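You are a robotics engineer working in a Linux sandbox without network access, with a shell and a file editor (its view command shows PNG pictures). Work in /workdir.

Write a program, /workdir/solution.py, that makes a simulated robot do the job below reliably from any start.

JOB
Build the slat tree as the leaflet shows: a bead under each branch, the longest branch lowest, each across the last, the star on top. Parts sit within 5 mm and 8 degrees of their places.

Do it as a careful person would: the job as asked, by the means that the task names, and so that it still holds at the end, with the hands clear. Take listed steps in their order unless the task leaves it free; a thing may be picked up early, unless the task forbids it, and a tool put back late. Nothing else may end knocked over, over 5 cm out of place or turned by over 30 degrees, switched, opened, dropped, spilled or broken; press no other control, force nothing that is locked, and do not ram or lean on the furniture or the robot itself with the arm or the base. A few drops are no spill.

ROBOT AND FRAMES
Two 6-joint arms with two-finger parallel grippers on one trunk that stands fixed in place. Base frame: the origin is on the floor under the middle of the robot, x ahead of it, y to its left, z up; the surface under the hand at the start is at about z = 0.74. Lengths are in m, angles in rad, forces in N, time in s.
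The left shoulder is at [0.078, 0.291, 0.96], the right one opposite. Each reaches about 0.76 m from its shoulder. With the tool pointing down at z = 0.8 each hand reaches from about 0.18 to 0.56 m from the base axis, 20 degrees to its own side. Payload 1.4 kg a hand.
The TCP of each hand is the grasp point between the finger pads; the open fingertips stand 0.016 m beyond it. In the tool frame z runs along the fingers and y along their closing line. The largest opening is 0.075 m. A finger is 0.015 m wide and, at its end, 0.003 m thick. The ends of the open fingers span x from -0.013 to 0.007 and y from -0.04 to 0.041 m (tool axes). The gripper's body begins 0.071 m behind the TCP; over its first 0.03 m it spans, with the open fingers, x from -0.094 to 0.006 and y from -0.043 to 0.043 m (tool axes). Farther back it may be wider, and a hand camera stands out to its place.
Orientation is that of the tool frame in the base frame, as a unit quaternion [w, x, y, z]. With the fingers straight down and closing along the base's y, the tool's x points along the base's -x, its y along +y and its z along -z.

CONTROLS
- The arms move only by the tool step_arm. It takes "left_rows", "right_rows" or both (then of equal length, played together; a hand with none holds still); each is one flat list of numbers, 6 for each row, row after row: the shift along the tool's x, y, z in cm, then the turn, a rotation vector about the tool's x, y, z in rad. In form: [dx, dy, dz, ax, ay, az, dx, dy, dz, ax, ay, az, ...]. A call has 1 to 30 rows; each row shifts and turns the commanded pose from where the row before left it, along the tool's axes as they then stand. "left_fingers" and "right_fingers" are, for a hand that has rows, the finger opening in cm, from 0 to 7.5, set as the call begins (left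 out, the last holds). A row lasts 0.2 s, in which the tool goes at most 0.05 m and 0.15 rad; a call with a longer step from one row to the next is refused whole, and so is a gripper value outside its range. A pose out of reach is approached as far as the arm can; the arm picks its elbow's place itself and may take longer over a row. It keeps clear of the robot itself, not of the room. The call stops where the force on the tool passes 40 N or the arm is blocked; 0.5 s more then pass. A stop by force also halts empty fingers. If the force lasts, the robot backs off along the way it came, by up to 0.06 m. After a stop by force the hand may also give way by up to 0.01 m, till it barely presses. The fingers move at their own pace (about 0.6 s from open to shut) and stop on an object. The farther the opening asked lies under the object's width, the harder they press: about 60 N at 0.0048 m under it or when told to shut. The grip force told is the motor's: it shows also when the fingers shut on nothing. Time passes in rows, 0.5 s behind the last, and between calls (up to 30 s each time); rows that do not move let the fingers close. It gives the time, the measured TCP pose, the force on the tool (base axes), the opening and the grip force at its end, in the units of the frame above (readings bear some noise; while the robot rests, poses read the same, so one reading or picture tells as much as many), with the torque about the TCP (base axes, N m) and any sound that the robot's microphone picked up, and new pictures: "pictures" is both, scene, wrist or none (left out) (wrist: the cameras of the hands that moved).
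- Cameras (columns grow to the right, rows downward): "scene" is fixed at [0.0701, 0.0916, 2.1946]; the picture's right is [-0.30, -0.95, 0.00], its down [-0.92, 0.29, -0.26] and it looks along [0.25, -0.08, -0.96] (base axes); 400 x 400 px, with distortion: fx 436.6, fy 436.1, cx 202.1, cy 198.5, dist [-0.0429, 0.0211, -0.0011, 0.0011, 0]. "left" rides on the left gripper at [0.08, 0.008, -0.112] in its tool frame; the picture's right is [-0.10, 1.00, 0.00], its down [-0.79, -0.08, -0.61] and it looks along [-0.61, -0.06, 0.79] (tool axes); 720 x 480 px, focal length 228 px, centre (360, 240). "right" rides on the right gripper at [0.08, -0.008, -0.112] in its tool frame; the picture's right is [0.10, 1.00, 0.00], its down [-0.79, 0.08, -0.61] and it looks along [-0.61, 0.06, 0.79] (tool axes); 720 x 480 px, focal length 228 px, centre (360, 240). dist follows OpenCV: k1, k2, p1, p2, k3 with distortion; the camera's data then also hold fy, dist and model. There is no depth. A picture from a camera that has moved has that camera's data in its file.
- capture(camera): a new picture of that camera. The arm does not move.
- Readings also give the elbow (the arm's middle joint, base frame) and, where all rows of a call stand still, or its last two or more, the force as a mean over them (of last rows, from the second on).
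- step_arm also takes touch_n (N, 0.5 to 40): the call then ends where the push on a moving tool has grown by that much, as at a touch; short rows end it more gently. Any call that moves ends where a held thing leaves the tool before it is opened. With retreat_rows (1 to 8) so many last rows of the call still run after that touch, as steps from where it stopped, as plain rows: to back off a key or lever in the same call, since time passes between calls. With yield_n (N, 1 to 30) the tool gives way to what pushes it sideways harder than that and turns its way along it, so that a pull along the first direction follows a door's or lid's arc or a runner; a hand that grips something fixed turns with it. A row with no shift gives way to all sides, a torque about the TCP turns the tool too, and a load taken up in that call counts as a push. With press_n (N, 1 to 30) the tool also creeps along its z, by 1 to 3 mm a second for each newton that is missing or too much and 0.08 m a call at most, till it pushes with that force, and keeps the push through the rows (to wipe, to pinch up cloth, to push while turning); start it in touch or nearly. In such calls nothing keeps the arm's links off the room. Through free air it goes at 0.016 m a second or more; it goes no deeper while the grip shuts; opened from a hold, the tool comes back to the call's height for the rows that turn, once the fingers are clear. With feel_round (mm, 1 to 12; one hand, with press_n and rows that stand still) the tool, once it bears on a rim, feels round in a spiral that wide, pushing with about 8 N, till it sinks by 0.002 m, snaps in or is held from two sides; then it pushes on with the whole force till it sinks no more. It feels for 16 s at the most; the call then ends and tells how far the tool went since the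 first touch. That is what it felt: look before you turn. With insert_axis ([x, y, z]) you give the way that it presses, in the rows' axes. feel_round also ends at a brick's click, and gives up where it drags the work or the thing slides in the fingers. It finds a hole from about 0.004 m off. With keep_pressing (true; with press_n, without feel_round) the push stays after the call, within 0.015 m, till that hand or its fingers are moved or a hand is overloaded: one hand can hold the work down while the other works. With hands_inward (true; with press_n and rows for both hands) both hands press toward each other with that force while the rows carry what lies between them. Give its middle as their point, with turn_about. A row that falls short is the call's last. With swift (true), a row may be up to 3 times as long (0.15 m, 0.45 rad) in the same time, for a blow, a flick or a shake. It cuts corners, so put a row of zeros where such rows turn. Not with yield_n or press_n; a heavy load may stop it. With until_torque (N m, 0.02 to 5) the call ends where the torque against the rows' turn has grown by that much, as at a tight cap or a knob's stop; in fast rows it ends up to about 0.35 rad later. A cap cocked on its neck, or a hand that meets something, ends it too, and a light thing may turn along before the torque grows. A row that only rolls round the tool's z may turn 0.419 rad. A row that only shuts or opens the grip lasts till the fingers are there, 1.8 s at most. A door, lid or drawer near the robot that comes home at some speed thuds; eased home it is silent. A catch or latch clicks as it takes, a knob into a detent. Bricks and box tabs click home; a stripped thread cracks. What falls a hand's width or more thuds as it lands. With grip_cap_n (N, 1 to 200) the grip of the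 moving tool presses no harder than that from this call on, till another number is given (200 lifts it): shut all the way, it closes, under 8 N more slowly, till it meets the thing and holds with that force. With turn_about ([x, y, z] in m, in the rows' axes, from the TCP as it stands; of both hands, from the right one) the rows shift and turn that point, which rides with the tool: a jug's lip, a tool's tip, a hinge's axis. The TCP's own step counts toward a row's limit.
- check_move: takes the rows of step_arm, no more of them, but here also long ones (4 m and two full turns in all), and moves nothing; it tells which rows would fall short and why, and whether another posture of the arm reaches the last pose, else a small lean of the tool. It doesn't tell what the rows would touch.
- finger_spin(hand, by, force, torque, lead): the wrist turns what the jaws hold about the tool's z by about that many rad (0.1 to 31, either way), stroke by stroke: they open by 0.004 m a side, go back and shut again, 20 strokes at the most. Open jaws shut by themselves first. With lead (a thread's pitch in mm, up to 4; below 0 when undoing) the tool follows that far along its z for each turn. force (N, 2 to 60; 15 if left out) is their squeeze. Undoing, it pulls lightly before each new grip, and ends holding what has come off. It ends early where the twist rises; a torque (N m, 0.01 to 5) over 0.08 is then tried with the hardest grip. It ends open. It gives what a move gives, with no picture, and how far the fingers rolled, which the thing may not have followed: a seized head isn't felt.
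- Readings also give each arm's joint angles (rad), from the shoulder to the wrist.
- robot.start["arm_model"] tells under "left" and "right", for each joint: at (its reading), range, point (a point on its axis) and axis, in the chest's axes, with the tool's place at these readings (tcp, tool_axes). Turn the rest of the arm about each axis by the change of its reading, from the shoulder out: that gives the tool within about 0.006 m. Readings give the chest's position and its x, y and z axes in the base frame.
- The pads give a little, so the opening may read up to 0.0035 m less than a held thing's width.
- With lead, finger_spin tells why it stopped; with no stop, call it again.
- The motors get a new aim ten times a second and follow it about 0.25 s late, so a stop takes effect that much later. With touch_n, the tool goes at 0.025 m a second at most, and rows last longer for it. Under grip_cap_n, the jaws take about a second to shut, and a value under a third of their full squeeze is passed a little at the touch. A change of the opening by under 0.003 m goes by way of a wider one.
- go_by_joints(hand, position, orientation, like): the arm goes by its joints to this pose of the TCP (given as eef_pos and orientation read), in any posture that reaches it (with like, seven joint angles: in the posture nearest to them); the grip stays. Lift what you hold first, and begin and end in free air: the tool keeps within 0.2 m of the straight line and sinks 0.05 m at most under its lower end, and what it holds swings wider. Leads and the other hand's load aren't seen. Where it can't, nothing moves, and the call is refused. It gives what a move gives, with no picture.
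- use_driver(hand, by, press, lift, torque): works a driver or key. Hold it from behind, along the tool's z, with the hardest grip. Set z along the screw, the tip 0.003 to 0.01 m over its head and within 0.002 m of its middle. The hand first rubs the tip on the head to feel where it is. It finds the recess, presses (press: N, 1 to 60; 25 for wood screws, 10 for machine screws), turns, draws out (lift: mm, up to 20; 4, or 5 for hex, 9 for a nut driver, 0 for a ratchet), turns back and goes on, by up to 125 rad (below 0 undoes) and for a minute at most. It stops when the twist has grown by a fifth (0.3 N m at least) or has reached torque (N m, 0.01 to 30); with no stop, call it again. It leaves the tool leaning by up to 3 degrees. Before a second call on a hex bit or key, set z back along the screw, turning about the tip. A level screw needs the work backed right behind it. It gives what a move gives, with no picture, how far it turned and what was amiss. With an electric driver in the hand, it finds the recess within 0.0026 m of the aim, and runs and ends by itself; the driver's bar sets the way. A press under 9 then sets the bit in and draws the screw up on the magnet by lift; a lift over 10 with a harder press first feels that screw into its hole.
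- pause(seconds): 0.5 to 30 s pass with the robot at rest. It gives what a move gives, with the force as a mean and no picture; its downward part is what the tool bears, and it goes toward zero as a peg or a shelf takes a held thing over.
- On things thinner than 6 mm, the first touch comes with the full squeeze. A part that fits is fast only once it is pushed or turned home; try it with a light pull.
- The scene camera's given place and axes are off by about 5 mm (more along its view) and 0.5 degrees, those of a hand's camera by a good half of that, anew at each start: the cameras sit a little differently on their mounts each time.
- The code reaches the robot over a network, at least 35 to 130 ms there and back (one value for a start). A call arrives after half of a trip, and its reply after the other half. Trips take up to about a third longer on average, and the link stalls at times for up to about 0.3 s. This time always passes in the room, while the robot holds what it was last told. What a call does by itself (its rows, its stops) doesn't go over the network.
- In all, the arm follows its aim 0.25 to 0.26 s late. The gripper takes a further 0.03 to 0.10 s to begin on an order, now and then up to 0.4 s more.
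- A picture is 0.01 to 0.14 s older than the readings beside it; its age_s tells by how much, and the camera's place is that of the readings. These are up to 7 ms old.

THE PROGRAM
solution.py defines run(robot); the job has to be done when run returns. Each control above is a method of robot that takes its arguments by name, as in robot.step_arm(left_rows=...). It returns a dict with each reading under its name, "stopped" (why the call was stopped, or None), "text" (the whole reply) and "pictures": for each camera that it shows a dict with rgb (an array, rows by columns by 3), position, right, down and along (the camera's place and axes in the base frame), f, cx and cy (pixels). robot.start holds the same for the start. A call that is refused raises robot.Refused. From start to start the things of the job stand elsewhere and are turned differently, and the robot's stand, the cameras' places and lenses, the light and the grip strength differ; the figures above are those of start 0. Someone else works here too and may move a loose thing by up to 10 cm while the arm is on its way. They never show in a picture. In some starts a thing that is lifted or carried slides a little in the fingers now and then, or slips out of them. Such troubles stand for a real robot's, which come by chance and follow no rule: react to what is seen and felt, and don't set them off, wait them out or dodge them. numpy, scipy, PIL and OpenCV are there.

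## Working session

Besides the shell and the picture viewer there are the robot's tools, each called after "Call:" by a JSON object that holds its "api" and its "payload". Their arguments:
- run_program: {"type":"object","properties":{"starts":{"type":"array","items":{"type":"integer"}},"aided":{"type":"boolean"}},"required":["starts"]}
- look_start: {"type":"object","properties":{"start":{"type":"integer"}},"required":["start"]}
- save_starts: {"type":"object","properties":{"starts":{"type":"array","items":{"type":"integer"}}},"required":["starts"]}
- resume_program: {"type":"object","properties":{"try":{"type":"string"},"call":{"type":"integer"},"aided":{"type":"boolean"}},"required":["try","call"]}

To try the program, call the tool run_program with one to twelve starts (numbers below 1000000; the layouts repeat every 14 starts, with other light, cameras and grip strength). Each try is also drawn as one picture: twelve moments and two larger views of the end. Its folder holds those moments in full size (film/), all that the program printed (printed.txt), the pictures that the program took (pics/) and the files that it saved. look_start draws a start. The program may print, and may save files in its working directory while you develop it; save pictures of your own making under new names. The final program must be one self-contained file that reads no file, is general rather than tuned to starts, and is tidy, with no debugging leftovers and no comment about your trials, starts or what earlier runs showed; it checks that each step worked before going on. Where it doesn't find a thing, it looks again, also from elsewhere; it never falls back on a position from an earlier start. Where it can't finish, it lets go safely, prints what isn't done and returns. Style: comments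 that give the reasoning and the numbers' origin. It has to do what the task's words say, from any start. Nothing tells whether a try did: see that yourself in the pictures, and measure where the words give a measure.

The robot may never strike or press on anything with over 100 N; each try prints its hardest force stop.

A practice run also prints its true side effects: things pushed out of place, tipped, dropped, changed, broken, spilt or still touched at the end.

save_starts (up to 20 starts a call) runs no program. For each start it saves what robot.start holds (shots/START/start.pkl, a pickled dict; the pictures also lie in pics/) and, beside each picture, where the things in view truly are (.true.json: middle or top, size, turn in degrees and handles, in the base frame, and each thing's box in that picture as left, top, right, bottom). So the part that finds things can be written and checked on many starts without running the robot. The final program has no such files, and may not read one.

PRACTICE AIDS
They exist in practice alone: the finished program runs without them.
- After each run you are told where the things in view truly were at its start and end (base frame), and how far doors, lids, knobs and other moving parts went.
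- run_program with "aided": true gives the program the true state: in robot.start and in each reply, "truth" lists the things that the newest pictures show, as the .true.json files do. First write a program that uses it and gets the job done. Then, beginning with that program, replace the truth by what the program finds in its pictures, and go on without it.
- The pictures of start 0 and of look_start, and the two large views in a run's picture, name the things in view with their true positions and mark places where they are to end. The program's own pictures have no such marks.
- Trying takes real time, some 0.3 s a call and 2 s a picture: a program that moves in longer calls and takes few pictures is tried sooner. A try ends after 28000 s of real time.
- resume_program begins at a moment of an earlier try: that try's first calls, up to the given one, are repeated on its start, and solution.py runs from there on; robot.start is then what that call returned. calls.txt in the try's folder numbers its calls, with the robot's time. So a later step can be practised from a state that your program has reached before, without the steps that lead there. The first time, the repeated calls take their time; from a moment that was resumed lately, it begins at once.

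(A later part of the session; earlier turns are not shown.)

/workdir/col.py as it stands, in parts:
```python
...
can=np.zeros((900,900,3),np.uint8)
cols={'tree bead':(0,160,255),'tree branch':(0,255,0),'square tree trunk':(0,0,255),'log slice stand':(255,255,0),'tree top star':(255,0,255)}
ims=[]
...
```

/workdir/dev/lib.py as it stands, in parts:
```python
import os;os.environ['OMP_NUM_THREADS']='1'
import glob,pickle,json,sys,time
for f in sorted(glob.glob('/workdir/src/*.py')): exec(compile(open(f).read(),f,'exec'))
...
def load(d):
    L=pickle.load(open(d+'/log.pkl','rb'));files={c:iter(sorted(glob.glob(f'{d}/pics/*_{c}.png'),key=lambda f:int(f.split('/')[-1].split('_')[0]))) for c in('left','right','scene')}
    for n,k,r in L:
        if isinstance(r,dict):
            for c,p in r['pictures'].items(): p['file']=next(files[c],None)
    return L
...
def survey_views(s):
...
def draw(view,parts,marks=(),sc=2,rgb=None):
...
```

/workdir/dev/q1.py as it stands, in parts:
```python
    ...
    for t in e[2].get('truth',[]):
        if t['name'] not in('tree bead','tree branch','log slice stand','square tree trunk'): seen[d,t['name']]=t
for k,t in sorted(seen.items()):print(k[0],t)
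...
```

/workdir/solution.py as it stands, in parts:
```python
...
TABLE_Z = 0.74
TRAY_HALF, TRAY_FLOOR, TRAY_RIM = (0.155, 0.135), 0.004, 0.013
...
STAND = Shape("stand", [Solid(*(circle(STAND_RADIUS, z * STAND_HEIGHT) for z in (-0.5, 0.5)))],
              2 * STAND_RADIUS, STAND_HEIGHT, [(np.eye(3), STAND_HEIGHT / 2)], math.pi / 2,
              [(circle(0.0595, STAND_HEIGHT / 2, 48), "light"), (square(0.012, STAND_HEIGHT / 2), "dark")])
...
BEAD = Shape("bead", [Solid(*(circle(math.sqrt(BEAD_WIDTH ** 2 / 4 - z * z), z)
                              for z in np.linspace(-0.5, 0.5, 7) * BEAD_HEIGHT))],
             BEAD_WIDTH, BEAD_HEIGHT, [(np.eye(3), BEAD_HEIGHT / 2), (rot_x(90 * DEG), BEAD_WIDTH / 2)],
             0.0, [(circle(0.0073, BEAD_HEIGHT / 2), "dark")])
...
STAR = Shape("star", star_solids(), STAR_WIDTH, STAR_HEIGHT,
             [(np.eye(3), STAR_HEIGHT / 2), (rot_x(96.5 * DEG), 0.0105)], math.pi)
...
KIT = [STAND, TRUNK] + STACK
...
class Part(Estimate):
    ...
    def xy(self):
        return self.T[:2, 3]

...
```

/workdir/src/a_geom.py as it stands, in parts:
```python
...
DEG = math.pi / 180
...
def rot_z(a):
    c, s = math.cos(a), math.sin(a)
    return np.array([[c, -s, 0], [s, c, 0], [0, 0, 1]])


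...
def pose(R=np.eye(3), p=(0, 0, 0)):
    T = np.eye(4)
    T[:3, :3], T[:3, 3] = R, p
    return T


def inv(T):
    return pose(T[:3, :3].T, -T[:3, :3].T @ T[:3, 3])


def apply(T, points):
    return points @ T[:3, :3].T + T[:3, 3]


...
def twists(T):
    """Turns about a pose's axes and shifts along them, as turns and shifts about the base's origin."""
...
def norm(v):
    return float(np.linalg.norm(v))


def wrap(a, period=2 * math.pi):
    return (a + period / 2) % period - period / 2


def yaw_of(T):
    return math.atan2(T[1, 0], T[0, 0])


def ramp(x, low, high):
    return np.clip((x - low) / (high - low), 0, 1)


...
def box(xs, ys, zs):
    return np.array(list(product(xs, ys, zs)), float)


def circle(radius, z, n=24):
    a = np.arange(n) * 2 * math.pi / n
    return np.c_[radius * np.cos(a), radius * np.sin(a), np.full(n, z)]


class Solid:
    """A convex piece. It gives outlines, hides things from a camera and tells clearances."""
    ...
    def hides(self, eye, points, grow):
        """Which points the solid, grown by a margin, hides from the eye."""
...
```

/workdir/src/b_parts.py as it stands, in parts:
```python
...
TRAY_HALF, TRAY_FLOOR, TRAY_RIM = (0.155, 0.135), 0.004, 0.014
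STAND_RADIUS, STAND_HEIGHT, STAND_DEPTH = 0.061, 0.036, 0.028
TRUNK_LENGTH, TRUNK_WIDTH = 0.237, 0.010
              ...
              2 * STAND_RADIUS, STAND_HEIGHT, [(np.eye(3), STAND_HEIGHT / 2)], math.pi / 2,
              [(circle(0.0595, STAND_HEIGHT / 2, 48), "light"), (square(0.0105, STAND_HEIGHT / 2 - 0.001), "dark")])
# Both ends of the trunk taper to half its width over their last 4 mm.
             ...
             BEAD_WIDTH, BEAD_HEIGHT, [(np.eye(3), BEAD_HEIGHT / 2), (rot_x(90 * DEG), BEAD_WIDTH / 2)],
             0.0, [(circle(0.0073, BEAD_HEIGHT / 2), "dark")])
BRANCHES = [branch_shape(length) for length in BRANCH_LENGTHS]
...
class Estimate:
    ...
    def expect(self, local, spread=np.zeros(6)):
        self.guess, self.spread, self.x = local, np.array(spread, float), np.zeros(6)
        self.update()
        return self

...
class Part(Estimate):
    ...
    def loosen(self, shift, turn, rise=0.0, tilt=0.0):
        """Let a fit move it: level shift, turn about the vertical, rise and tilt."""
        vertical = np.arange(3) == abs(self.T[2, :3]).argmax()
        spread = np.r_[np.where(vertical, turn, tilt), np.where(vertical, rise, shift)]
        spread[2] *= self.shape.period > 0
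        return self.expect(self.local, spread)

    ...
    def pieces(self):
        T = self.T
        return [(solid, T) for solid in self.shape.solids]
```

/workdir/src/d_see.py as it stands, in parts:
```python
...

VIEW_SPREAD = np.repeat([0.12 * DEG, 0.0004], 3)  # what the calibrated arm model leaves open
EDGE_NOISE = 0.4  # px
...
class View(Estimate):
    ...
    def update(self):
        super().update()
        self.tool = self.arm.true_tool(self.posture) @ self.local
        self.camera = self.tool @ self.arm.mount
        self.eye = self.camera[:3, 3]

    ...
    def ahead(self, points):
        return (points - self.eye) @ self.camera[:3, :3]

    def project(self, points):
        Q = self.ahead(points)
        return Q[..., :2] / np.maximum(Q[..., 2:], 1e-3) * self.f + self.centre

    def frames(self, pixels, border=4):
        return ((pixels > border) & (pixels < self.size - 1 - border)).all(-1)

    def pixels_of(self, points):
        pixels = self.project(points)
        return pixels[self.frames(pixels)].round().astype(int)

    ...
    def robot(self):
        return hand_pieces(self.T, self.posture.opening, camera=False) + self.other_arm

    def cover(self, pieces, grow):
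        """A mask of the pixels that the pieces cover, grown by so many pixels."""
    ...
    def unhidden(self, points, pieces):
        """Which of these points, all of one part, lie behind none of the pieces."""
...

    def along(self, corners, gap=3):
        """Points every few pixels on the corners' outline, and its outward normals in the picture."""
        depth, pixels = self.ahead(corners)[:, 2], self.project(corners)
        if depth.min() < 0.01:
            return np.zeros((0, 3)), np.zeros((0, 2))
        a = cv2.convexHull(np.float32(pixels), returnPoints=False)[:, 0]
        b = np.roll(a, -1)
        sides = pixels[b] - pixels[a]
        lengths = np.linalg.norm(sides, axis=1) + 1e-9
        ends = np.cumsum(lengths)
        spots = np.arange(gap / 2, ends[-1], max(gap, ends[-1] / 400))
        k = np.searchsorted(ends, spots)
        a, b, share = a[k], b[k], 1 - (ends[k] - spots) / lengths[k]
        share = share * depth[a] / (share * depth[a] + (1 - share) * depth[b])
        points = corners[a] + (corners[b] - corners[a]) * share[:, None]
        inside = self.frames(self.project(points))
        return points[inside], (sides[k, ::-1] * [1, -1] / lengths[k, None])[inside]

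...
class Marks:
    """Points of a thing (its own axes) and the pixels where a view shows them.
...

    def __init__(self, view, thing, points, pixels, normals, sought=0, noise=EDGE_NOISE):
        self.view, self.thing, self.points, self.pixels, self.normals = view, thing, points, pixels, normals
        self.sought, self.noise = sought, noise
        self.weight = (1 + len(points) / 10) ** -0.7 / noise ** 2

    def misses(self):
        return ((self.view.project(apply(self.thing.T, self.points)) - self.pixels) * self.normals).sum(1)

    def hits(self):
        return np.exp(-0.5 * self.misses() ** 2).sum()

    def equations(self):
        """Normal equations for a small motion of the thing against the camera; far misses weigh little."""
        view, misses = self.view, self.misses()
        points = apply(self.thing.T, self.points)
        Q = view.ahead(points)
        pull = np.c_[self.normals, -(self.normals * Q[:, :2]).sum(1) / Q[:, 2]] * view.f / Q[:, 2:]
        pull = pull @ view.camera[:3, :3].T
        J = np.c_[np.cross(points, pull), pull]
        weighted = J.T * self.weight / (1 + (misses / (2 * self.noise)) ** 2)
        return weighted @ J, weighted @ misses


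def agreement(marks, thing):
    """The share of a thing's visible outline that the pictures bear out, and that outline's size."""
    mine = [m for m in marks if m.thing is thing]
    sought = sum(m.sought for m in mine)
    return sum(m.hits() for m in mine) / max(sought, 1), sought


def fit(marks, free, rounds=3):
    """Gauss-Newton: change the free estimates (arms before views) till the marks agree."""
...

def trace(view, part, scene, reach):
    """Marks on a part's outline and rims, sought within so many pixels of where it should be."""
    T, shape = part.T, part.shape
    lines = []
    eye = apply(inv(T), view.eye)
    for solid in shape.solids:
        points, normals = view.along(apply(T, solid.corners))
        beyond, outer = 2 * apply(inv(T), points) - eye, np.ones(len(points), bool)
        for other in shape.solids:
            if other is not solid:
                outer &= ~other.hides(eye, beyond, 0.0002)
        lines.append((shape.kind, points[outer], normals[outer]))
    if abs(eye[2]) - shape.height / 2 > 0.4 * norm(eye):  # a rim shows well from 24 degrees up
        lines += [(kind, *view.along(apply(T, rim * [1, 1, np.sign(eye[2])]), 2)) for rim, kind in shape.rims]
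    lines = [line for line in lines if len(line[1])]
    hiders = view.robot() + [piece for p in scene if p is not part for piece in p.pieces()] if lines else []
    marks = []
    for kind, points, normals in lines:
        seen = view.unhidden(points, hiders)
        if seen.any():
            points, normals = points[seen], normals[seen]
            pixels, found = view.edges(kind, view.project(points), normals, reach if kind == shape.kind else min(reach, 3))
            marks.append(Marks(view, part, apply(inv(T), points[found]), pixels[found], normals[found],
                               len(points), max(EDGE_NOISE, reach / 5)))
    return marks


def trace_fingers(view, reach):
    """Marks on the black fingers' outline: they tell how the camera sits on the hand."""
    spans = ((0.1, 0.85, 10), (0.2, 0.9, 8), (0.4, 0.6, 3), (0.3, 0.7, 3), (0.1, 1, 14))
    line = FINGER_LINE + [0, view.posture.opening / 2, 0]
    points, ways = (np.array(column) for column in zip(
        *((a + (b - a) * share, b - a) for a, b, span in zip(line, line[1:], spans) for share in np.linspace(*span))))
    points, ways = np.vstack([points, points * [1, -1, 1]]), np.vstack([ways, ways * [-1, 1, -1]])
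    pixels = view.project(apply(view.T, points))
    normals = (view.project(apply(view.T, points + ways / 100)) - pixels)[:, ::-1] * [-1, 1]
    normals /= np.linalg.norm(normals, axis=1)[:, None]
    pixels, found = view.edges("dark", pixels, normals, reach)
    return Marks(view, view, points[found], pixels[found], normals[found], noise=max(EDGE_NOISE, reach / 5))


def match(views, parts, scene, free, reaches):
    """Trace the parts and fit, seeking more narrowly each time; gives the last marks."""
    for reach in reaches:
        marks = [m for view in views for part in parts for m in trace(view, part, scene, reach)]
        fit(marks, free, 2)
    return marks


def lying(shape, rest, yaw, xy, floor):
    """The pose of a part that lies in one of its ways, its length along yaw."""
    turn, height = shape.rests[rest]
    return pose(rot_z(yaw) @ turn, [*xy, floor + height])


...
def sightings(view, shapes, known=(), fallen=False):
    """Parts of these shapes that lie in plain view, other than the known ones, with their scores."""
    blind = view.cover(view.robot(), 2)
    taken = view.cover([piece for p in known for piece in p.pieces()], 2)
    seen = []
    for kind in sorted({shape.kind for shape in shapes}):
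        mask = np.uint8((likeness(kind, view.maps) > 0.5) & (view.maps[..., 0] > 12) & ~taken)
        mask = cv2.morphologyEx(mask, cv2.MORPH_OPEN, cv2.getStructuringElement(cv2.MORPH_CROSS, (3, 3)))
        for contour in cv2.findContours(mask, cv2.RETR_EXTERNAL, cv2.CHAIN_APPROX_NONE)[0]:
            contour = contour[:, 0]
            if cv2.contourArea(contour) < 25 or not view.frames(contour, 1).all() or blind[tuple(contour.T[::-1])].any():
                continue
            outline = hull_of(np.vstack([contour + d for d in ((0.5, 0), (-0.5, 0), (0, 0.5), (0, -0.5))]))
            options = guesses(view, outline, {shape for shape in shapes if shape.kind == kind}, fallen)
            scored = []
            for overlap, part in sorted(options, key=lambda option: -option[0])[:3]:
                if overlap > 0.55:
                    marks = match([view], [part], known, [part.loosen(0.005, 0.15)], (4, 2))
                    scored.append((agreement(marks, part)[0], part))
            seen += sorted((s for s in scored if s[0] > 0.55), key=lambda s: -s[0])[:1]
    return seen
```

View /workdir/v1.png

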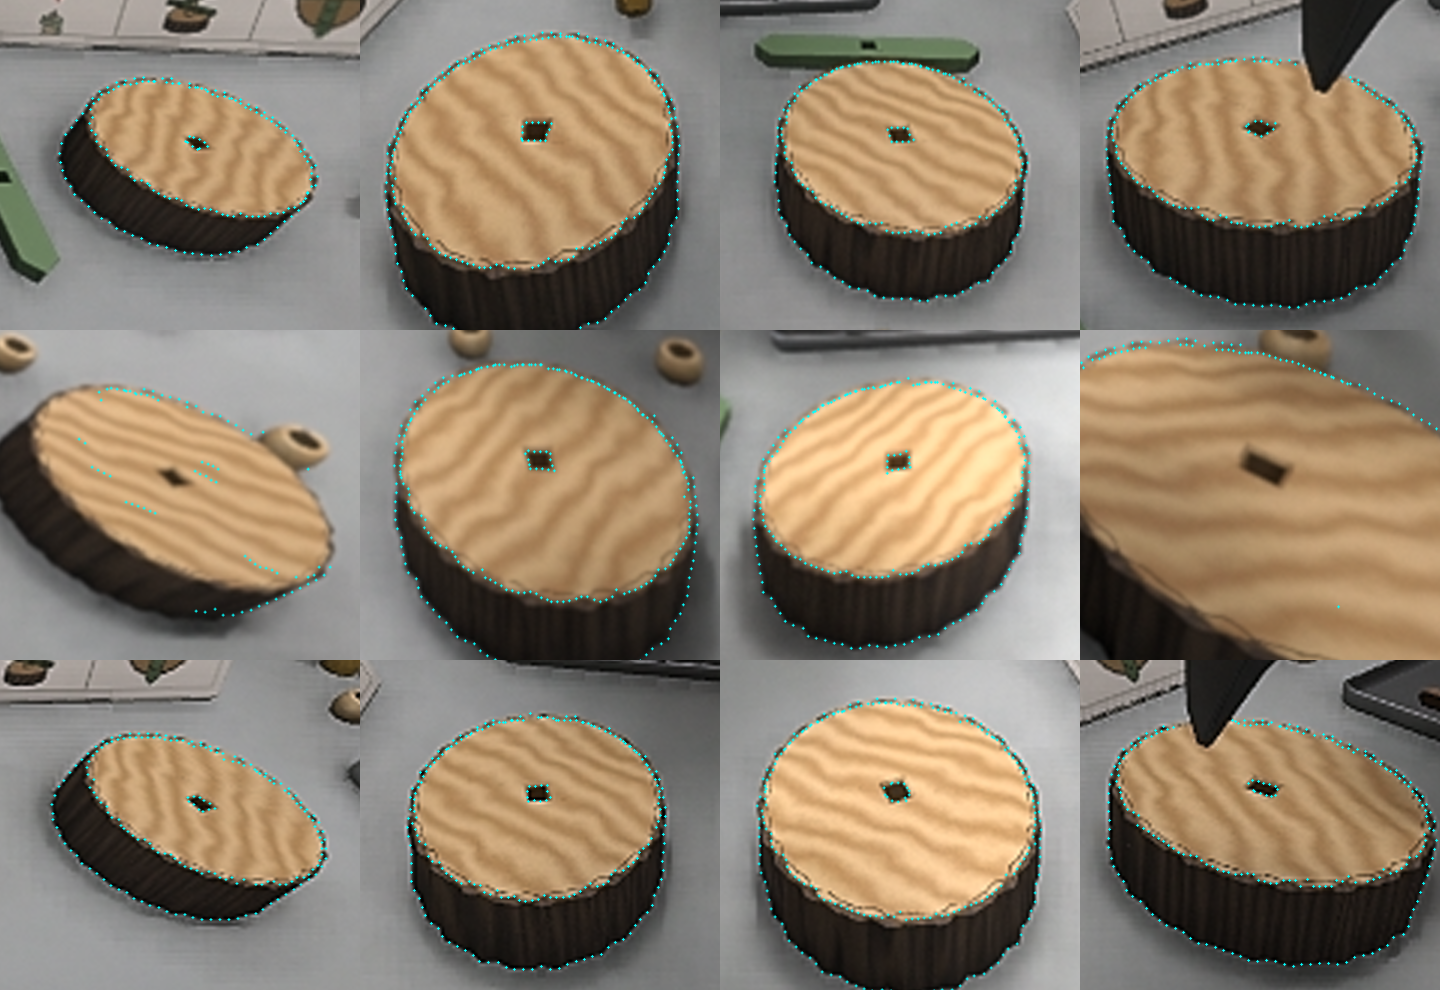

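```bash
cd /workdir; sed -i 's/part.loosen(0.005, 0.15)\], (4, 2))/part.loosen(0.005, 0.15, 0.004, 0.05)], (4, 3, 2))/' src/d_see.py
cat > src/e_scene.py <<'E'
# ---------------------------------------------------------------- the table

def wall(a, b, thickness, height):
    return Solid(*(box((x - thickness / 2, x + thickness / 2), (y - thickness / 2, y + thickness / 2), (0, height))
                   for x, y in (a, b)))


def ring(corners):
    return list(zip(corners, np.roll(corners, -1, axis=0)))


TRAY_CORNERS = (np.array(TRAY_HALF) - 0.003) * [[1, 1], [-1, 1], [-1, -1], [1, -1]]
TRAY_SOLIDS = [wall(a, b, 0.006, TRAY_RIM) for a, b in ring(TRAY_CORNERS)]
# The leaflet's board is 0.42 m wide and 0.265 m high and leans back on an easel.
BOARD_CORNERS = np.array([[0, 0.21, 0], [0.153, 0.21, 0.265], [0.153, -0.21, 0.265], [0, -0.21, 0]])
BOARD_SOLID = Solid(BOARD_CORNERS, BOARD_CORNERS * [0, 1, 1] + [0.195, 0, 0])
CELL = 0.003  # of the plan views
PLAN = np.dstack(np.meshgrid(np.arange(0.05, 1.05, CELL), np.arange(-0.8, 0.8, CELL)))


def plan_view(views, pictures, z):
    """The mean of the pictures as they map onto the level z; nearer views count more."""
    points = np.dstack([PLAN, np.full(PLAN.shape[:2], z)]).astype(np.float32)
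    total, weights = 0, 3.0
    for view, picture in zip(views, pictures):
        values = cv2.remap(picture, np.float32(view.project(points)), None, cv2.INTER_LINEAR, borderValue=math.nan)
        weight = np.isfinite(values) / (((points - view.eye) ** 2).sum(2) + 0.05)
        total, weights = total + weight * np.nan_to_num(values), weights + weight
    return np.float32(total / weights)


def find_frames(views, corners, yaws, count, samples):
    """Poses of a four-sided frame on the table: there alone do all pictures have edges along it."""
    edges = []
    for view in views:
        light = np.log(cv2.GaussianBlur(view.maps[..., 0], (0, 0), 1.0) + 10)
        edges.append(np.where(view.cover(view.robot(), 3), np.nan, ramp(np.hypot(*np.gradient(light)), 0.015, 0.08)))
    points = np.vstack([np.linspace(a, b, samples, endpoint=False) for a, b in ring(corners)]).round(5)
    pad = 100
    levels = {z: np.pad(plan_view(views, edges, TABLE_Z + z), pad) for z in set(points[:, 2])}
    rows, columns = PLAN.shape[:2]
    best, best_yaw = np.zeros((rows, columns)), np.zeros((rows, columns))
    for yaw in yaws:
        cells = pad + np.round(points @ rot_z(yaw).T / CELL).astype(int)
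        score = sum(levels[z][j:j + rows, i:i + columns] for (i, j, _), z in zip(cells, points[:, 2])) / len(points)
        best_yaw[score > best] = yaw
        best = np.maximum(best, score)
    found = []
    while len(found) < count and best.max() > 0.3:
        at = np.unravel_index(best.argmax(), best.shape)
        found.append(pose(rot_z(best_yaw[at]), [*PLAN[at], TABLE_Z]))
        LOG('frame', best[at], PLAN[at], best_yaw[at] / DEG)
        best[np.linalg.norm(PLAN - PLAN[at], axis=2) < 0.26] = 0
    return found


class Scene:
    """What is known of the things on the table."""

    def __init__(self):
        self.parts, self.trays, self.boards = [], [], []

    def chart(self, views, arms):
        """Find the things and both arms' errors together, from views in many postures."""
        for reach in (10, 5, 3, 2):
            fingers = [trace_fingers(view, reach) for view in views[:6]]
            fit(fingers, arms + views)
        self.parts = self.gather(views, arms, fingers)
        for reach in (3, 2):
            self.refine(views, arms, fingers, reach, 0.003)
        self.trays = find_frames(views, np.c_[TRAY_CORNERS, [TRAY_RIM - 0.003] * 4], np.arange(-90, 90) * DEG, 2, 16)
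        self.boards = find_frames(views, BOARD_CORNERS, np.arange(-60, 61) * DEG, 1, 6)
        self.refine(views, arms, fingers, 2, 0.0004)

    def gather(self, views, arms, fingers):
        """Pair each view's sightings with the earlier ones; keep the best borne out of each shape."""
        spots = {}
        for n, view in enumerate(views):
            seen = sightings(view, KIT)
            # Till its arm is calibrated, a view shows all things shifted by about the same way.
            shifts = np.array([old.xy - new.xy for _, new in seen for old in spots if old.shape is new.shape
                               and norm(old.xy - new.xy) < 0.09] + [np.zeros(2)])
            shift = max(shifts, key=lambda s: np.exp(-((shifts - s) ** 2).sum(1) / 0.018 ** 2).sum() - 10 * norm(s))
            for score, new in seen:
                pixel = view.project(new.T[:3, 3])
                near = [p for p in spots if p.shape is new.shape
                        and norm(p.xy - new.xy - shift) < (0.022 if p.shape is BEAD else 0.05)]
                part = min(near, key=lambda p: norm(p.xy - new.xy - shift)) if near else self.lay(new)
                mark = Marks(view, part, np.zeros((2, 3)), np.array([pixel, pixel]), np.eye(2), noise=1.0)
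                spots.setdefault(part, []).append((score, mark))
                if not near:
                    part.loosen(0.1, 0, 0.003)
            fit(fingers + [m for found in spots.values() for _, m in found], arms + views[:n + 2] + list(spots))
        worth = {part: sum((score - 0.5) * m.hits() for score, m in found) for part, found in spots.items()}
        parts = []
        for part in sorted(worth, key=worth.get, reverse=True):
            wanted = KIT.count(part.shape) > sum(p.shape is part.shape for p in parts)
            if wanted and all(norm(p.xy - part.xy) > 0.02 for p in parts) and self.confirm(part, views, parts):
                parts.append(part)
        return parts

    def confirm(self, part, views, others):
        """Whether the views bear a part out. Stand and star are tried at several turns."""
        results, T = [], part.T
        for turn in np.arange(0, part.shape.period - 0.01, 30 * DEG) if part.shape in (STAND, STAR) else [0]:
            part.expect(pose(rot_z(turn) @ T[:3, :3], T[:3, 3])).loosen(0.005, 0.3, 0.003)
            results.append((agreement(match(views, [part], others, [part], (3, 2, 2)), part)[0], part.T))
        score, T = max(results, key=lambda result: result[0])
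        part.expect(T)
        return score > 0.5

    def refine(self, views, arms, fingers, reach, rise):
        marks = [m for view in views for part in self.parts for m in trace(view, part, self.parts, reach)]
        fit(fingers + marks, arms + views + [self.lay(part).loosen(0.02, 0.3, rise) for part in self.parts], 4)

    def floor(self, xy):
        if not self.trays:
            return TABLE_Z + TRAY_FLOOR / 2
        on_tray = any((abs(apply(inv(tray), np.r_[xy, 0])[:2]) < TRAY_HALF).all() for tray in self.trays)
        return TABLE_Z + TRAY_FLOOR * on_tray

    def lay(self, part):
        """Put a part's pose level on the floor, in the way of lying that is nearest to it."""
        R = part.T[:3, :3]
        rest = min(range(len(part.shape.rests)), key=lambda k: norm(R[2] - part.shape.rests[k][0][2]))
        return part.expect(lying(part.shape, rest, yaw_of(R @ part.shape.rests[rest][0].T), part.xy, self.floor(part.xy)))


E
sed -i 's/^import glob,pickle,json,sys,time/import glob,pickle,json,sys,time\nLOG=print/' dev/lib.py
cat > dev/v3.py <<'E'
from lib import *
KN={'tree bead':'bead','tree branch':'branch','log slice stand':'stand','square tree trunk':'trunk','tree top star':'star'}
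for s in map(int,sys.argv[1:]):
    G=survey_views(s);arms,tr=next(G);V=list(G);t=time.time();S=Scene();S.chart(V,arms);t=time.time()-t
    A=[];B=[];dy=[]
    for p in S.parts:
        c=[q for q in tr if KN.get(q['name'])==p.shape.kind and (p.shape.kind!='branch' or abs(q['size'][0]-p.shape.length)<.005)]
        if not c: print('  no truth',p.shape.name,p.T[:3,3],yaw_of(p.T)/DEG);continue
        q=min(c,key=lambda q:norm(q['centre']-p.T[:3,3]));A.append(p.T[:3,3]);B.append(q['centre'])
        if p.shape.kind in('branch','stand','star'):dy.append((p.shape.kind[:4],round(wrap(yaw_of(p.T)-q['yaw']*DEG,p.shape.period)/DEG,1)))
    A=np.array(A);B=np.array(B);a=A-A.mean(0);b=B-B.mean(0);z=((b[:,0]+1j*b[:,1])*(a[:,0]-1j*a[:,1])).sum()/(a[:,:2]**2).sum()
    e=a@rot_z(np.angle(z)).T-b
    M=[m for v in V for p in S.parts for m in trace(v,p,S.parts,2)]
    X=np.array([v.x*v.spread for v in V])
    print(s,f'{t:.0f}s n',len(S.parts),'shift',(A-B).mean(0)*1e3,'rot %.2f scale %.4f'%(np.angle(z)/DEG,abs(z)),'max',abs(e).max(0)*1e3,'agree %.2f'%min(agreement(M,p)[0] for p in S.parts),'twist',X[:,:3].std(0)/DEG,X[:,3:].std(0)*1e3,[d for d in dy if d[0]!='bran' or abs(d[1])>1.5],'xmax',[abs(a.x).max().round(1) for a in arms])
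    pickle.dump(dict(x=[a.x for a in arms],parts=[(KIT.index(p.shape),p.T) for p in S.parts],trays=S.trays,boards=S.boards,vx=[v.x for v in V]),open(f'cal{s}.pkl','wb'))
E
cd dev; (python3 v3.py 0 1 2 3 4 5 6 > o1.txt 2>&1 & python3 v3.py 7 8 9 10 11 12 13 > o2.txt 2>&1; wait); cat o1.txt o2.txt
```

```text
frame 0.8560750484466553 [ 0.437 -0.353] 3.0
frame 0.8458763360977173 [0.374 0.328] 5.0
frame 0.741661548614502 [ 0.653 -0.005] -7.0
  no truth star [ 0.487 -0.109  0.771] 104.87272486280584
0 9s n 17 shift [-6.209 -0.707  0.004] rot -0.21 scale 0.9981 max [0.534 1.314 0.337] agree 0.53 twist [0.07  0.079 0.131] [0.24  0.578 0.279] [('stan', 29.0)] xmax [np.float64(0.9), np.float64(1.0)]
frame 0.8692598342895508 [0.437 0.391] 0.0
frame 0.8190078735351562 [ 0.455 -0.236] 0.0
frame 0.5184273719787598 [ 0.668 -0.002] -4.0
  no truth star [ 0.596 -0.024  0.771] 40.105667237378796
1 9s n 16 shift [-10.212   0.217  -0.008] rot -0.05 scale 0.9912 max [1.906 3.077 0.219] agree 0.80 twist [0.078 0.071 0.125] [0.369 0.48  0.45 ] [] xmax [np.float64(1.1), np.float64(1.7)]
frame 0.8289211392402649 [ 0.338 -0.395] -1.0
frame 0.8218024969100952 [0.335 0.241] 1.0
frame 0.5292211174964905 [ 0.557 -0.065] -5.0
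2 8s n 16 shift [ 3.647 64.797 -0.001] rot 1.49 scale 0.6431 max [189.337 917.653   0.616] agree 0.65 twist [0.089 0.061 0.113] [0.258 0.437 0.413] [('star', -1.1)] xmax [np.float64(1.6), np.float64(1.3)]
frame 0.8500616550445557 [0.437 0.301] 5.0
frame 0.8380258083343506 [ 0.5   -0.413] 4.0
frame 0.5201729536056519 [ 0.719 -0.032] 6.0
  no truth star [ 0.594 -0.386  0.776] -73.25759727584558
3 9s n 16 shift [ 3.132 -0.173 -0.047] rot -0.14 scale 0.9895 max [3.4   4.072 0.601] agree 0.68 twist [0.081 0.077 0.118] [0.357 0.681 0.555] [] xmax [np.float64(1.6), np.float64(1.5)]
frame 0.8727023601531982 [0.392 0.235] 0.0
frame 0.8456006646156311 [ 0.407 -0.404] 0.0
frame 0.4992789924144745 [ 0.65  -0.113] 1.0
4 9s n 16 shift [-4.146 -0.012 -0.001] rot -0.12 scale 0.9904 max [2.902 5.162 0.46 ] agree 0.76 twist [0.073 0.068 0.112] [0.354 0.61  0.466] [('star', 1.1)] xmax [np.float64(1.5), np.float64(1.1)]
frame 0.8604708313941956 [ 0.494 -0.239] 0.0
frame 0.8395571708679199 [0.491 0.352] -2.0
frame 0.5884077548980713 [0.749 0.046] -7.0
5 9s n 17 shift [0.534 2.541 0.001] rot -0.21 scale 1.0026 max [1.707 1.928 1.01 ] agree 0.59 twist [0.108 0.115 0.128] [0.275 0.673 0.481] [('star', 0.9), ('stan', -34.0)] xmax [np.float64(1.6), np.float64(1.9)]
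frame 0.8609134554862976 [ 0.374 -0.311] -2.0
frame 0.8516568541526794 [0.383 0.352] 4.0
frame 0.6823859810829163 [0.608 0.064] 0.0
6 9s n 17 shift [-10.959  -0.137   0.002] rot 0.02 scale 1.0048 max [1.523 1.979 0.645] agree 0.60 twist [0.117 0.123 0.084] [0.467 0.428 0.358] [('stan', -0.1), ('star', -2.5)] xmax [np.float64(1.3), np.float64(1.7)]
frame 0.8663284182548523 [ 0.452 -0.341] 0.0
frame 0.8477610349655151 [0.434 0.31 ] -2.0
frame 0.488260418176651 [ 0.698 -0.038] 16.0
7 9s n 16 shift [ 2.363  3.723 -0.001] rot -0.30 scale 0.9906 max [2.738 4.646 0.651] agree 0.58 twist [0.098 0.071 0.107] [0.333 0.577 0.513] [('bran', 1.7), ('star', 1.2)] xmax [np.float64(1.6), np.float64(1.7)]
frame 0.8456709980964661 [0.497 0.385] 0.0
frame 0.8438221216201782 [ 0.5   -0.245] 0.0
frame 0.46222051978111267 [0.752 0.049] -6.0
8 9s n 16 shift [ 4.877 -0.986 -0.001] rot 0.11 scale 0.9899 max [2.356 5.954 0.397] agree 0.80 twist [0.074 0.069 0.138] [0.344 0.652 0.558] [('star', 0.5)] xmax [np.float64(1.7), np.float64(1.6)]
frame 0.86812424659729 [0.395 0.334] 0.0
frame 0.8411152362823486 [ 0.413 -0.29 ] 0.0
frame 0.6597734689712524 [0.593 0.064] -3.0
9 8s n 17 shift [-4.539  0.823  0.   ] rot 0.19 scale 1.0010 max [1.224 1.171 0.64 ] agree 0.59 twist [0.093 0.059 0.133] [0.493 0.57  0.305] [('stan', -20.7), ('star', -0.7)] xmax [np.float64(1.8), np.float64(1.3)]
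frame 0.8545193672180176 [ 0.527 -0.29 ] 0.0
frame 0.7988311052322388 [0.539 0.4  ] 1.0
frame 0.5571696162223816 [0.776 0.025] 5.0
10 10s n 17 shift [-17.58    3.732   0.001] rot -0.11 scale 1.0002 max [0.798 0.822 0.539] agree 0.48 twist [0.06  0.097 0.109] [0.341 0.519 0.309] [('stan', 41.0), ('star', -2.9)] xmax [np.float64(2.1), np.float64(1.4)]
frame 0.870434582233429 [0.392 0.184] 0.0
frame 0.8467227816581726 [ 0.389 -0.446] 0.0
frame 0.48023128509521484 [ 0.668 -0.17 ] 7.0
11 9s n 16 shift [-7.296 -1.492 -0.   ] rot 0.30 scale 0.9915 max [1.808 3.661 0.379] agree 0.73 twist [0.089 0.057 0.105] [0.381 0.584 0.471] [('star', 0.1)] xmax [np.float64(1.8), np.float64(1.4)]
frame 0.8590907454490662 [0.497 0.28 ] 0.0
frame 0.7721889019012451 [ 0.521 -0.407] 7.0
frame 0.7010737061500549 [ 0.743 -0.02 ] -8.0
  no truth star [ 0.547 -0.572  0.771] -93.45248362837533
12 9s n 17 shift [ 1.848 -1.055 -0.012] rot 0.20 scale 0.9959 max [0.996 2.64  0.292] agree 0.51 twist [0.082 0.081 0.108] [0.278 0.479 0.345] [('stan', -22.3)] xmax [np.float64(1.8), np.float64(1.6)]
frame 0.8475233316421509 [ 0.458 -0.242] 0.0
frame 0.800480842590332 [0.455 0.397] 0.0
frame 0.6404944062232971 [0.707 0.076] -2.0
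13 9s n 17 shift [10.298  0.127 -0.   ] rot 0.04 scale 0.9983 max [0.866 2.029 0.593] agree 0.49 twist [0.087 0.073 0.149] [0.282 0.631 0.225] [('stan', 25.7), ('star', -1.7)] xmax [np.float64(2.4), np.float64(1.3)]
```

```bash
cd /workdir; python3 - <<'E'
s=open('src/d_see.py').read()
s=s.replace('''        J = np.c_[np.cross(points, pull), pull]
        weighted = J.T * self.weight / (1 + (misses / (2 * self.noise)) ** 2)
        return weighted @ J, weighted @ misses
''','''        J = np.c_[np.cross(points, pull), pull, misses]
        weights = self.weight / (1 + (misses / (2 * self.noise)) ** 2)
        common = weights @ J  # blur moves all of an outline in or out: that much tells nothing
        both = (J.T * weights) @ J - np.outer(common, common) / (weights.sum() + EDGE_NOISE ** -2)
        return both[:6, :6], both[:6, 6]
''')
open('src/d_see.py','w').write(s)
E
cat > dev/v4.py <<'E'
from lib import *
LOG=lambda *a:0
KN={'tree bead':'bead','tree branch':'branch','log slice stand':'stand','square tree trunk':'trunk','tree top star':'star'}
def tparts(tr):
    P=[]
    for q in tr:
        k=KN.get(q['name'])
        if not k:continue
        sh=next(x for x in KIT if x.kind==k and (k!='branch' or abs(q['size'][0]-x.length)<.005))
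        fl=round((q['centre'][2]-sh.rests[0][1]-.74)/.004)*.004+.74
        P.append(Part(sh,lying(sh,0,(q['yaw']+90*(k=='trunk'))*DEG,q['centre'][:2],fl)).loosen(.0003,.005,.00001))
    return P
if __name__=='__main__':
  out=[]
  for s in map(int,sys.argv[2:]):
    G=survey_views(s);arms,tr=next(G);V=list(G);c=pickle.load(open(f'cal{s}.pkl','rb'));P=tparts(tr)
    for a,x in zip(arms,c['x']):a.x=x;a.update()
    for v,x in zip(V,c['vx']):v.x=x;v.update()
    M=[]
    for k,T in c['parts']:
        p=min(P,key=lambda p:norm(p.xy-T[:2,3]))
        if norm(p.xy-T[:2,3])<.03:
            for v in V:
                u=v.project(T[:3,3])
                if v.frames(u):M.append(Marks(v,p,np.zeros((2,3)),np.array([u,u]),np.eye(2),noise=1.))
    F=[trace_fingers(v,3) for v in V[:6]]
    fit(M+F,arms+V,12)
    for reach in(4,3,2,2):
        M=[m for v in V for p in P for m in trace(v,p,P,reach)];fit([m for m in M if m.thing.shape is not STAND]+F,arms+V+P,3)
    rec=[(m.thing.shape.kind+('' if np.ptp(m.points[:,2])>1e-5 or m.thing.shape.kind=='trunk' else '_rim' if norm(m.points[0,:2])>.01 else '_hole'),norm(m.view.ahead(m.thing.T[:3,3])[2:])/m.view.f*1e3,np.median(m.misses()),np.std(m.misses())) for m in M if len(m.points)>8]
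    out.append(dict(s=s,rec=rec,x=[a.x for a in arms],vx=[v.x for v in V],cams=[(v.arm.name,v.posture,v.camera) for v in V],mount=[a.mount for a in arms]))
  pickle.dump(out,open(sys.argv[1],'wb'))
E
cat > dev/v5.py <<'E'
from lib import *
O=pickle.load(open('ta.pkl','rb'))+pickle.load(open('tb.pkl','rb'))
for k in sorted({r[0] for o in O for r in o['rec']}):
    R=np.array([r[1:] for o in O for r in o['rec'] if r[0]==k]);c=np.linalg.lstsq(np.c_[1/R[:,0],np.ones(len(R))],R[:,1],rcond=None)[0]
    print(k,len(R),'model too big by mm,px',c,'std',np.median(R[:,2]).round(2),np.array([np.median([r[2] for r in o['rec'] if r[0]==k] or [0]) for o in O]).round(1))
X=np.array([o['vx'] for o in O])*VIEW_SPREAD*np.repeat([1/DEG,1e3],3)
print(np.c_[X.mean(0)[::2],X.mean(0)[1::2]].round(2));print(X.std((0,1)))
A=np.array([o['x'] for o in O]).reshape(-1,2,6,6);print(np.c_[A[:,0].mean(0),A[:,1].mean(0),A.std((0,1))].round(1))
E
cd dev; (python3 v4.py ta.pkl 0 1 2 3 4 5 6 & python3 v4.py tb.pkl 7 8 9 10 11 12 13; wait); python3 v5.py
```

```text
bead 1258 model too big by mm,px [-0.2   0.26] std 0.68 [0.1 0.  0.  0.2 0.1 0.2 0.  0.1 0.2 0.1 0.  0.  0.1 0.1]
bead_hole 1018 model too big by mm,px [-0.52   0.609] std 0.11 [0.1 0.2 0.1 0.5 0.3 0.3 0.  0.2 0.4 0.2 0.2 0.1 0.2 0.4]
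bead_rim 1 model too big by mm,px [0.03 0.03] std 0.12 [0.  0.  0.  0.  0.1 0.  0.  0.  0.  0.  0.  0.  0.  0. ]
branch 1418 model too big by mm,px [0.188 0.126] std 0.33 [0.2 0.2 0.3 0.3 0.2 0.3 0.2 0.3 0.3 0.3 0.2 0.3 0.2 0.3]
branch_hole 937 model too big by mm,px [-0.06   0.194] std 0.19 [0.  0.1 0.2 0.2 0.2 0.2 0.  0.2 0.3 0.1 0.1 0.1 0.1 0.3]
branch_rim 17 model too big by mm,px [0.052 0.074] std 0.28 [ 0.1 -0.1 -0.2  0.   0.2  0.   0.2  0.   0.3  0.3  0.3  0.1  0.   0. ]
stand 267 model too big by mm,px [-0.966 -0.596] std 0.63 [-1.1 -1.4 -1.1 -1.3 -1.3 -1.4 -1.4 -1.1 -1.2 -1.1 -1.4 -1.3 -1.1 -1.2]
stand_hole 202 model too big by mm,px [0.082 0.011] std 0.36 [ 0.  -0.   0.   0.1  0.2 -0.  -0.   0.1  0.1  0.   0.1 -0.   0.1  0.1]
stand_rim 280 model too big by mm,px [-0.223 -0.553] std 0.63 [-0.7 -0.8 -0.6 -0.6 -0.7 -0.6 -0.6 -0.8 -0.6 -0.8 -0.8 -0.8 -0.8 -0.5]
star 161 model too big by mm,px [0.125 0.304] std 0.47 [0.  0.  0.4 0.  0.4 0.4 0.4 0.3 0.2 0.4 0.5 0.5 0.  0.4]
star_rim 3 model too big by mm,px [ 0.579 -0.132] std 0.56 [0.  0.  0.  0.  0.  0.3 0.  0.  0.  0.5 0.4 0.  0.  0. ]
trunk 255 model too big by mm,px [0.043 0.026] std 0.26 [0.1 0.1 0.1 0.1 0.2 0.  0.  0.  0.1 0.1 0.1 0.  0.  0.1]
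[[-0.    0.01  0.06  0.08 -0.05 -0.04 -0.02  0.    0.03  0.1  -0.18 -0.05]
 [-0.03  0.   -0.03 -0.02  0.17  0.15  0.01  0.01 -0.    0.1  -0.19  0.06]
 [ 0.01 -0.05  0.1   0.02 -0.38 -0.06 -0.03 -0.04 -0.08  0.    0.44 -0.06]
 [-0.07 -0.06  0.02 -0.32 -0.17 -0.01  0.04 -0.07 -0.02 -0.33  0.17 -0.08]
 [-0.01  0.01 -0.15  0.43  0.59 -0.19  0.   -0.    0.1   0.36 -0.69 -0.25]
 [ 0.02 -0.03 -0.03 -0.19 -0.22  0.02 -0.03 -0.    0.01 -0.05  0.13 -0.02]
 [-0.05  0.09 -0.06  0.35  0.16 -0.09  0.08  0.09  0.07  0.38 -0.15 -0.06]
 [-0.11 -0.03 -0.04 -0.1   0.55  0.29  0.18 -0.03  0.04 -0.01 -0.53  0.23]
 [ 0.1   0.    0.12 -0.25 -0.84 -0.   -0.1  -0.   -0.12 -0.28  0.86  0.1 ]
 [ 0.05 -0.01  0.08  0.04 -0.19 -0.18 -0.05 -0.   -0.06 -0.02  0.34 -0.14]
 [ 0.03  0.04  0.12  0.07 -0.23 -0.1  -0.03  0.02 -0.13  0.23  0.24 -0.07]
 [ 0.03 -0.   -0.14  0.23  0.06  0.05 -0.05 -0.01  0.14  0.17 -0.1   0.1 ]]
[0.079 0.061 0.113 0.275 0.451 0.193]
[[ 0.1  0.5 -0.1  0.3  0.1  0.  -0.2  0.6 -0.2  0.2 -0.1  0.   0.9  0.3  0.4  0.8  0.5  0.7]
 [ 0.  -0.1  0.2  0.2  0.3  0.   0.  -0.1  0.3  0.2  0.4  0.   0.   0.2  0.3  0.3  0.1  0. ]
 [ 0.   0.   0.   0.2  0.3  0.   0.   0.   0.   0.1  0.3  0.   0.   0.   0.   0.6  0.2  0. ]
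 [-0.7 -0.3  0.1 -0.  -0.3 -0.  -0.8 -0.2  0.1 -0.1  0.  -0.1  0.6  0.2  0.3  0.2  0.3  0.3]
 [-0.3 -0.2  0.   0.4 -0.1 -0.2  0.  -0.4  0.   0.3 -0.  -0.2  0.4  0.4  0.   0.9  0.3  0.2]
 [ 0.2  0.   0.2  0.2 -0.2  0.4 -0.2  0.1 -0.4  0.1  0.3  0.   0.7  0.6  0.6  0.6  0.7  1. ]]
```

```bash
cd /workdir; python3 - <<'E'
s=open('src/d_see.py').read()
s=s.replace('np.repeat([0.12 * DEG, 0.0004], 3)','np.repeat([0.15 * DEG, 0.0006], 3)')
s=s.replace('''normals, sought=0, noise=EDGE_NOISE):''','''normals, noise, sought=0, circular=False):''')
s=s.replace('self.sought, self.noise = sought, noise','self.noise, self.sought, self.circular = noise, sought, circular')
s=s.replace('''        view, misses = self.view, self.misses()
        points = apply(self.thing.T, self.points)
''','''        view, misses, T = self.view, self.misses(), self.thing.T
        points = apply(T, self.points)
''')
s=s.replace('''        weights = self.weight / (1''','''        if self.circular:  # a circle tells nothing about a turn round its axis
            J[:, :3] -= np.outer(J[:, :6] @ twists(T)[:, 2], T[:3, 2])
        weights = self.weight / (1''')
i=s.index('def trace(view');j=s.index('def trace_fingers')
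s=s[:i]+'''def trace(view, part, scene, reach):
    """Marks on a part's outline and rims, sought within so many pixels of where it should be."""
    T, shape = part.T, part.shape
    if not view.frames(view.project(apply(T, shape.dots))).any():
        return []
    eye = apply(inv(T), view.eye)
    hiders = view.robot() + [piece for p in scene if p is not part for piece in p.pieces()]
    lines = [(solid.corners, shape.kind) for solid in shape.solids]
    if abs(eye[2]) - shape.height / 2 > 0.4 * norm(eye):  # a rim shows well from 24 degrees up
        lines += [(rim * [1, 1, np.sign(eye[2])], kind) for rim, kind in shape.rims]
    marks = []
    for corners, kind in lines:
        points, normals = view.along(apply(T, corners))
        seen, own = view.unhidden(points, hiders), apply(inv(T), points)
        for solid in shape.solids:
            if kind == shape.kind and solid.corners is not corners:
                seen &= ~solid.hides(eye, 2 * own - eye, 0.0002)
        if seen.any():
            pixels, found = view.edges(kind, view.project(points[seen]), normals[seen],
                                       reach if kind == shape.kind else min(reach, 3))
            marks.append(Marks(view, part, own[seen][found], pixels[found], normals[seen][found],
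                               max(EDGE_NOISE, reach / 5), seen.sum(), len(corners) >= 24))
    return marks


'''+s[j:]
s=s.replace('noise=max(EDGE_NOISE, reach / 5))','max(EDGE_NOISE, reach / 5))').replace('def along(self, corners, gap=3)','def along(self, corners, gap=2.5)')
open('src/d_see.py','w').write(s)
s=open('src/b_parts.py').read()
s=s.replace('0.061, 0.036','0.0625, 0.036').replace('circle(0.0595','circle(0.0603').replace('circle(0.0073','circle(0.0075')
open('src/b_parts.py','w').write(s)
E
sed -i 's/^KN=/LOG=lambda *a:0\nKN=/; s/abs(a.x).max().round(1)/round(float(abs(a.x).max()),1)/' dev/v3.py
cd dev; (python3 v3.py 0 1 2 3 4 5 6 > o1.txt 2>&1 & python3 v3.py 7 8 9 10 11 12 13 > o2.txt 2>&1; wait); cat o1.txt o2.txt | grep -v 'no truth' | sed 's/twist[^(]*//'
```

```text
frame 0.8544915914535522 [ 0.437 -0.35 ] 3.0
frame 0.8413074016571045 [0.374 0.328] 5.0
frame 0.7029086947441101 [ 0.65  -0.005] -7.0
0 9s n 17 shift [-6.452 -0.836 -0.007] rot -0.19 scale 1.0012 max [0.646 0.952 0.366] agree 0.71 ('stan', 0.4)] xmax [0.9, 1.0]
frame 0.8610793948173523 [0.434 0.388] 0.0
frame 0.834023654460907 [ 0.455 -0.233] 1.0
frame 0.6320948004722595 [ 0.659 -0.002] -3.0
1 9s n 17 shift [-12.011  -0.104  -0.009] rot -0.06 scale 1.0005 max [0.609 0.54  0.338] agree 0.65 ('stan', 0.7)] xmax [1.0, 1.5]
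frame 0.8350816369056702 [ 0.338 -0.395] 0.0
frame 0.8228446841239929 [0.326 0.238] 0.0
frame 0.595772922039032 [ 0.551 -0.065] -4.0
2 8s n 17 shift [ 1.848 61.553  0.001] rot 1.71 scale 0.6492 max [185.501 915.262   0.641] agree 0.61 ('stan', 2.3), ('star', -0.5)] xmax [0.9, 0.9]
frame 0.8543426990509033 [0.434 0.298] 5.0
frame 0.7971627116203308 [ 0.503 -0.41 ] 5.0
frame 0.6592926979064941 [ 0.707 -0.032] 8.0
3 10s n 17 shift [ 0.729 -0.697 -0.032] rot -0.19 scale 0.9998 max [0.61  0.543 0.601] agree 0.61 ('stan', 3.1)] xmax [1.5, 1.2]
frame 0.8545999526977539 [0.389 0.232] 0.0
frame 0.7979701161384583 [ 0.407 -0.407] 0.0
frame 0.6752204895019531 [ 0.638 -0.113] 0.0
4 9s n 17 shift [-6.286  0.444  0.   ] rot -0.18 scale 1.0007 max [0.524 0.7   0.473] agree 0.63 ('stan', 0.8), ('bran', 1.6), ('star', 1.0)] xmax [1.5, 1.1]
frame 0.8265103697776794 [ 0.494 -0.245] 0.0
frame 0.8135101795196533 [0.491 0.358] -2.0
frame 0.595231831073761 [0.74 0.04] -5.0
5 10s n 17 shift [-0.329  2.014  0.001] rot -0.18 scale 1.0006 max [0.524 0.709 0.34 ] agree 0.67 ('stan', 2.8), ('star', 0.4)] xmax [1.6, 1.8]
frame 0.8532816767692566 [0.383 0.352] 4.0
frame 0.8444424271583557 [ 0.377 -0.314] -3.0
frame 0.7094013690948486 [0.608 0.064] 0.0
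6 10s n 17 shift [-9.978 -0.309  0.001] rot -0.03 scale 1.0004 max [0.573 0.595 0.422] agree 0.70 ('stan', 0.7), ('star', -0.8)] xmax [1.0, 1.6]
frame 0.8517516851425171 [0.44  0.307] -1.0
frame 0.8480460047721863 [ 0.449 -0.338] 1.0
frame 0.6237707734107971 [ 0.695 -0.038] 19.0
7 9s n 17 shift [-0.344  4.414  0.   ] rot -0.32 scale 1.0010 max [0.527 1.657 0.509] agree 0.56 ('stan', 1.7), ('star', 1.0)] xmax [1.1, 1.0]
frame 0.8566806316375732 [ 0.497 -0.242] 0.0
frame 0.842481791973114 [0.5   0.388] 0.0
frame 0.6021192073822021 [0.743 0.049] -4.0
8 9s n 17 shift [ 1.911 -0.943  0.   ] rot 0.11 scale 1.0006 max [0.345 0.494 0.415] agree 0.65 ('star', 0.4), ('stan', 3.0)] xmax [1.7, 1.1]
frame 0.8574498891830444 [0.395 0.331] 0.0
frame 0.8540124893188477 [ 0.413 -0.29 ] 0.0
frame 0.6403409838676453 [0.593 0.064] -3.0
9 7s n 17 shift [-4.376  0.482  0.001] rot 0.19 scale 1.0009 max [0.587 0.722 0.444] agree 0.70 ('stan', 0.6), ('star', -0.5)] xmax [1.9, 1.5]
frame 0.8379681706428528 [ 0.527 -0.287] 0.0
frame 0.789000391960144 [0.536 0.403] 1.0
frame 0.6001034379005432 [0.776 0.022] 6.0
10 10s n 17 shift [-17.379   3.145   0.001] rot -0.11 scale 1.0011 max [0.583 0.708 0.306] agree 0.65 ('star', -1.5), ('stan', 1.0)] xmax [1.5, 1.4]
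frame 0.8638957738876343 [0.389 0.184] 0.0
frame 0.820229709148407 [ 0.389 -0.449] 0.0
frame 0.576654851436615 [ 0.656 -0.167] 9.0
11 9s n 17 shift [-9.02  -0.036  0.001] rot 0.24 scale 1.0008 max [0.447 0.994 0.238] agree 0.65 ('stan', 1.8), ('star', 0.0)] xmax [1.8, 1.3]
frame 0.845690906047821 [0.497 0.28 ] 0.0
frame 0.7630278468132019 [ 0.521 -0.407] 7.0
frame 0.6161661148071289 [ 0.743 -0.02 ] -8.0
12 10s n 17 shift [ 0.815 -1.491 -0.011] rot 0.24 scale 1.0020 max [0.559 0.816 0.339] agree 0.71 ('stan', -2.8)] xmax [1.6, 1.8]
frame 0.8480852246284485 [ 0.458 -0.242] 0.0
frame 0.8029005527496338 [0.449 0.397] 0.0
frame 0.6333802938461304 [0.707 0.076] -2.0
13 11s n 17 shift [ 9.961 -0.244  0.   ] rot 0.04 scale 0.9997 max [0.472 0.607 0.519] agree 0.65 ('stan', 2.1), ('star', -1.7)] xmax [2.4, 1.3]
```

```bash
cd /workdir/dev; cat >> lib.py <<'E'
def calibrated(s):
    G=survey_views(s);arms,tr=next(G);c=pickle.load(open(f'/workdir/dev/cal{s}.pkl','rb'))
    for a,x in zip(arms,c['x']):a.x=x;a.update()
    V=list(G)
    for v,x in zip(V,c['vx']):v.x=x;v.update()
    S=Scene();S.parts=[Part(KIT[k],T) for k,T in c['parts']];S.trays=c['trays'];S.boards=c['boards']
    return arms,V,S,tr
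E
cat > v6.py <<'E'
from lib import *
ims=[]
for s,ii in((2,(6,12)),(7,(8,13)),(0,(22,23))):
    arms,V,S,tr=calibrated(s)
    if s==2:print([p.xy.round(3).tolist() for p in S.parts if p.shape is BEAD])
    sh=Solid(box((-.1,.12),(-.45,.45),(.85,.88)))
    for i in ii: ims.append(draw(V[i],S.parts+[(so,T) for T in S.trays for so in TRAY_SOLIDS]+[(Solid(BOARD_CORNERS,BOARD_CORNERS+[.001,0,0]),S.boards[0])],sc=1))
    for k,i in enumerate(ii):
        for P in (np.linspace([.12,-.45,.88],[.12,.45,.88],46),):
            for u in V[i].pixels_of(P): cv2.circle(ims[-2+k],(719-u[0],479-u[1]),1,(0,255,255),-1)
cv2.imwrite('../v1.png',np.vstack([np.hstack(ims[i:i+2]) for i in (0,2,4)]))
E
python3 v6.py
```

```text
[[0.217, -0.215], [0.23, -0.129], [0.18, -0.145], [0.291, -0.363], [0.332, -0.481], [0.298, -0.617], [0.454, 0.84]]
```

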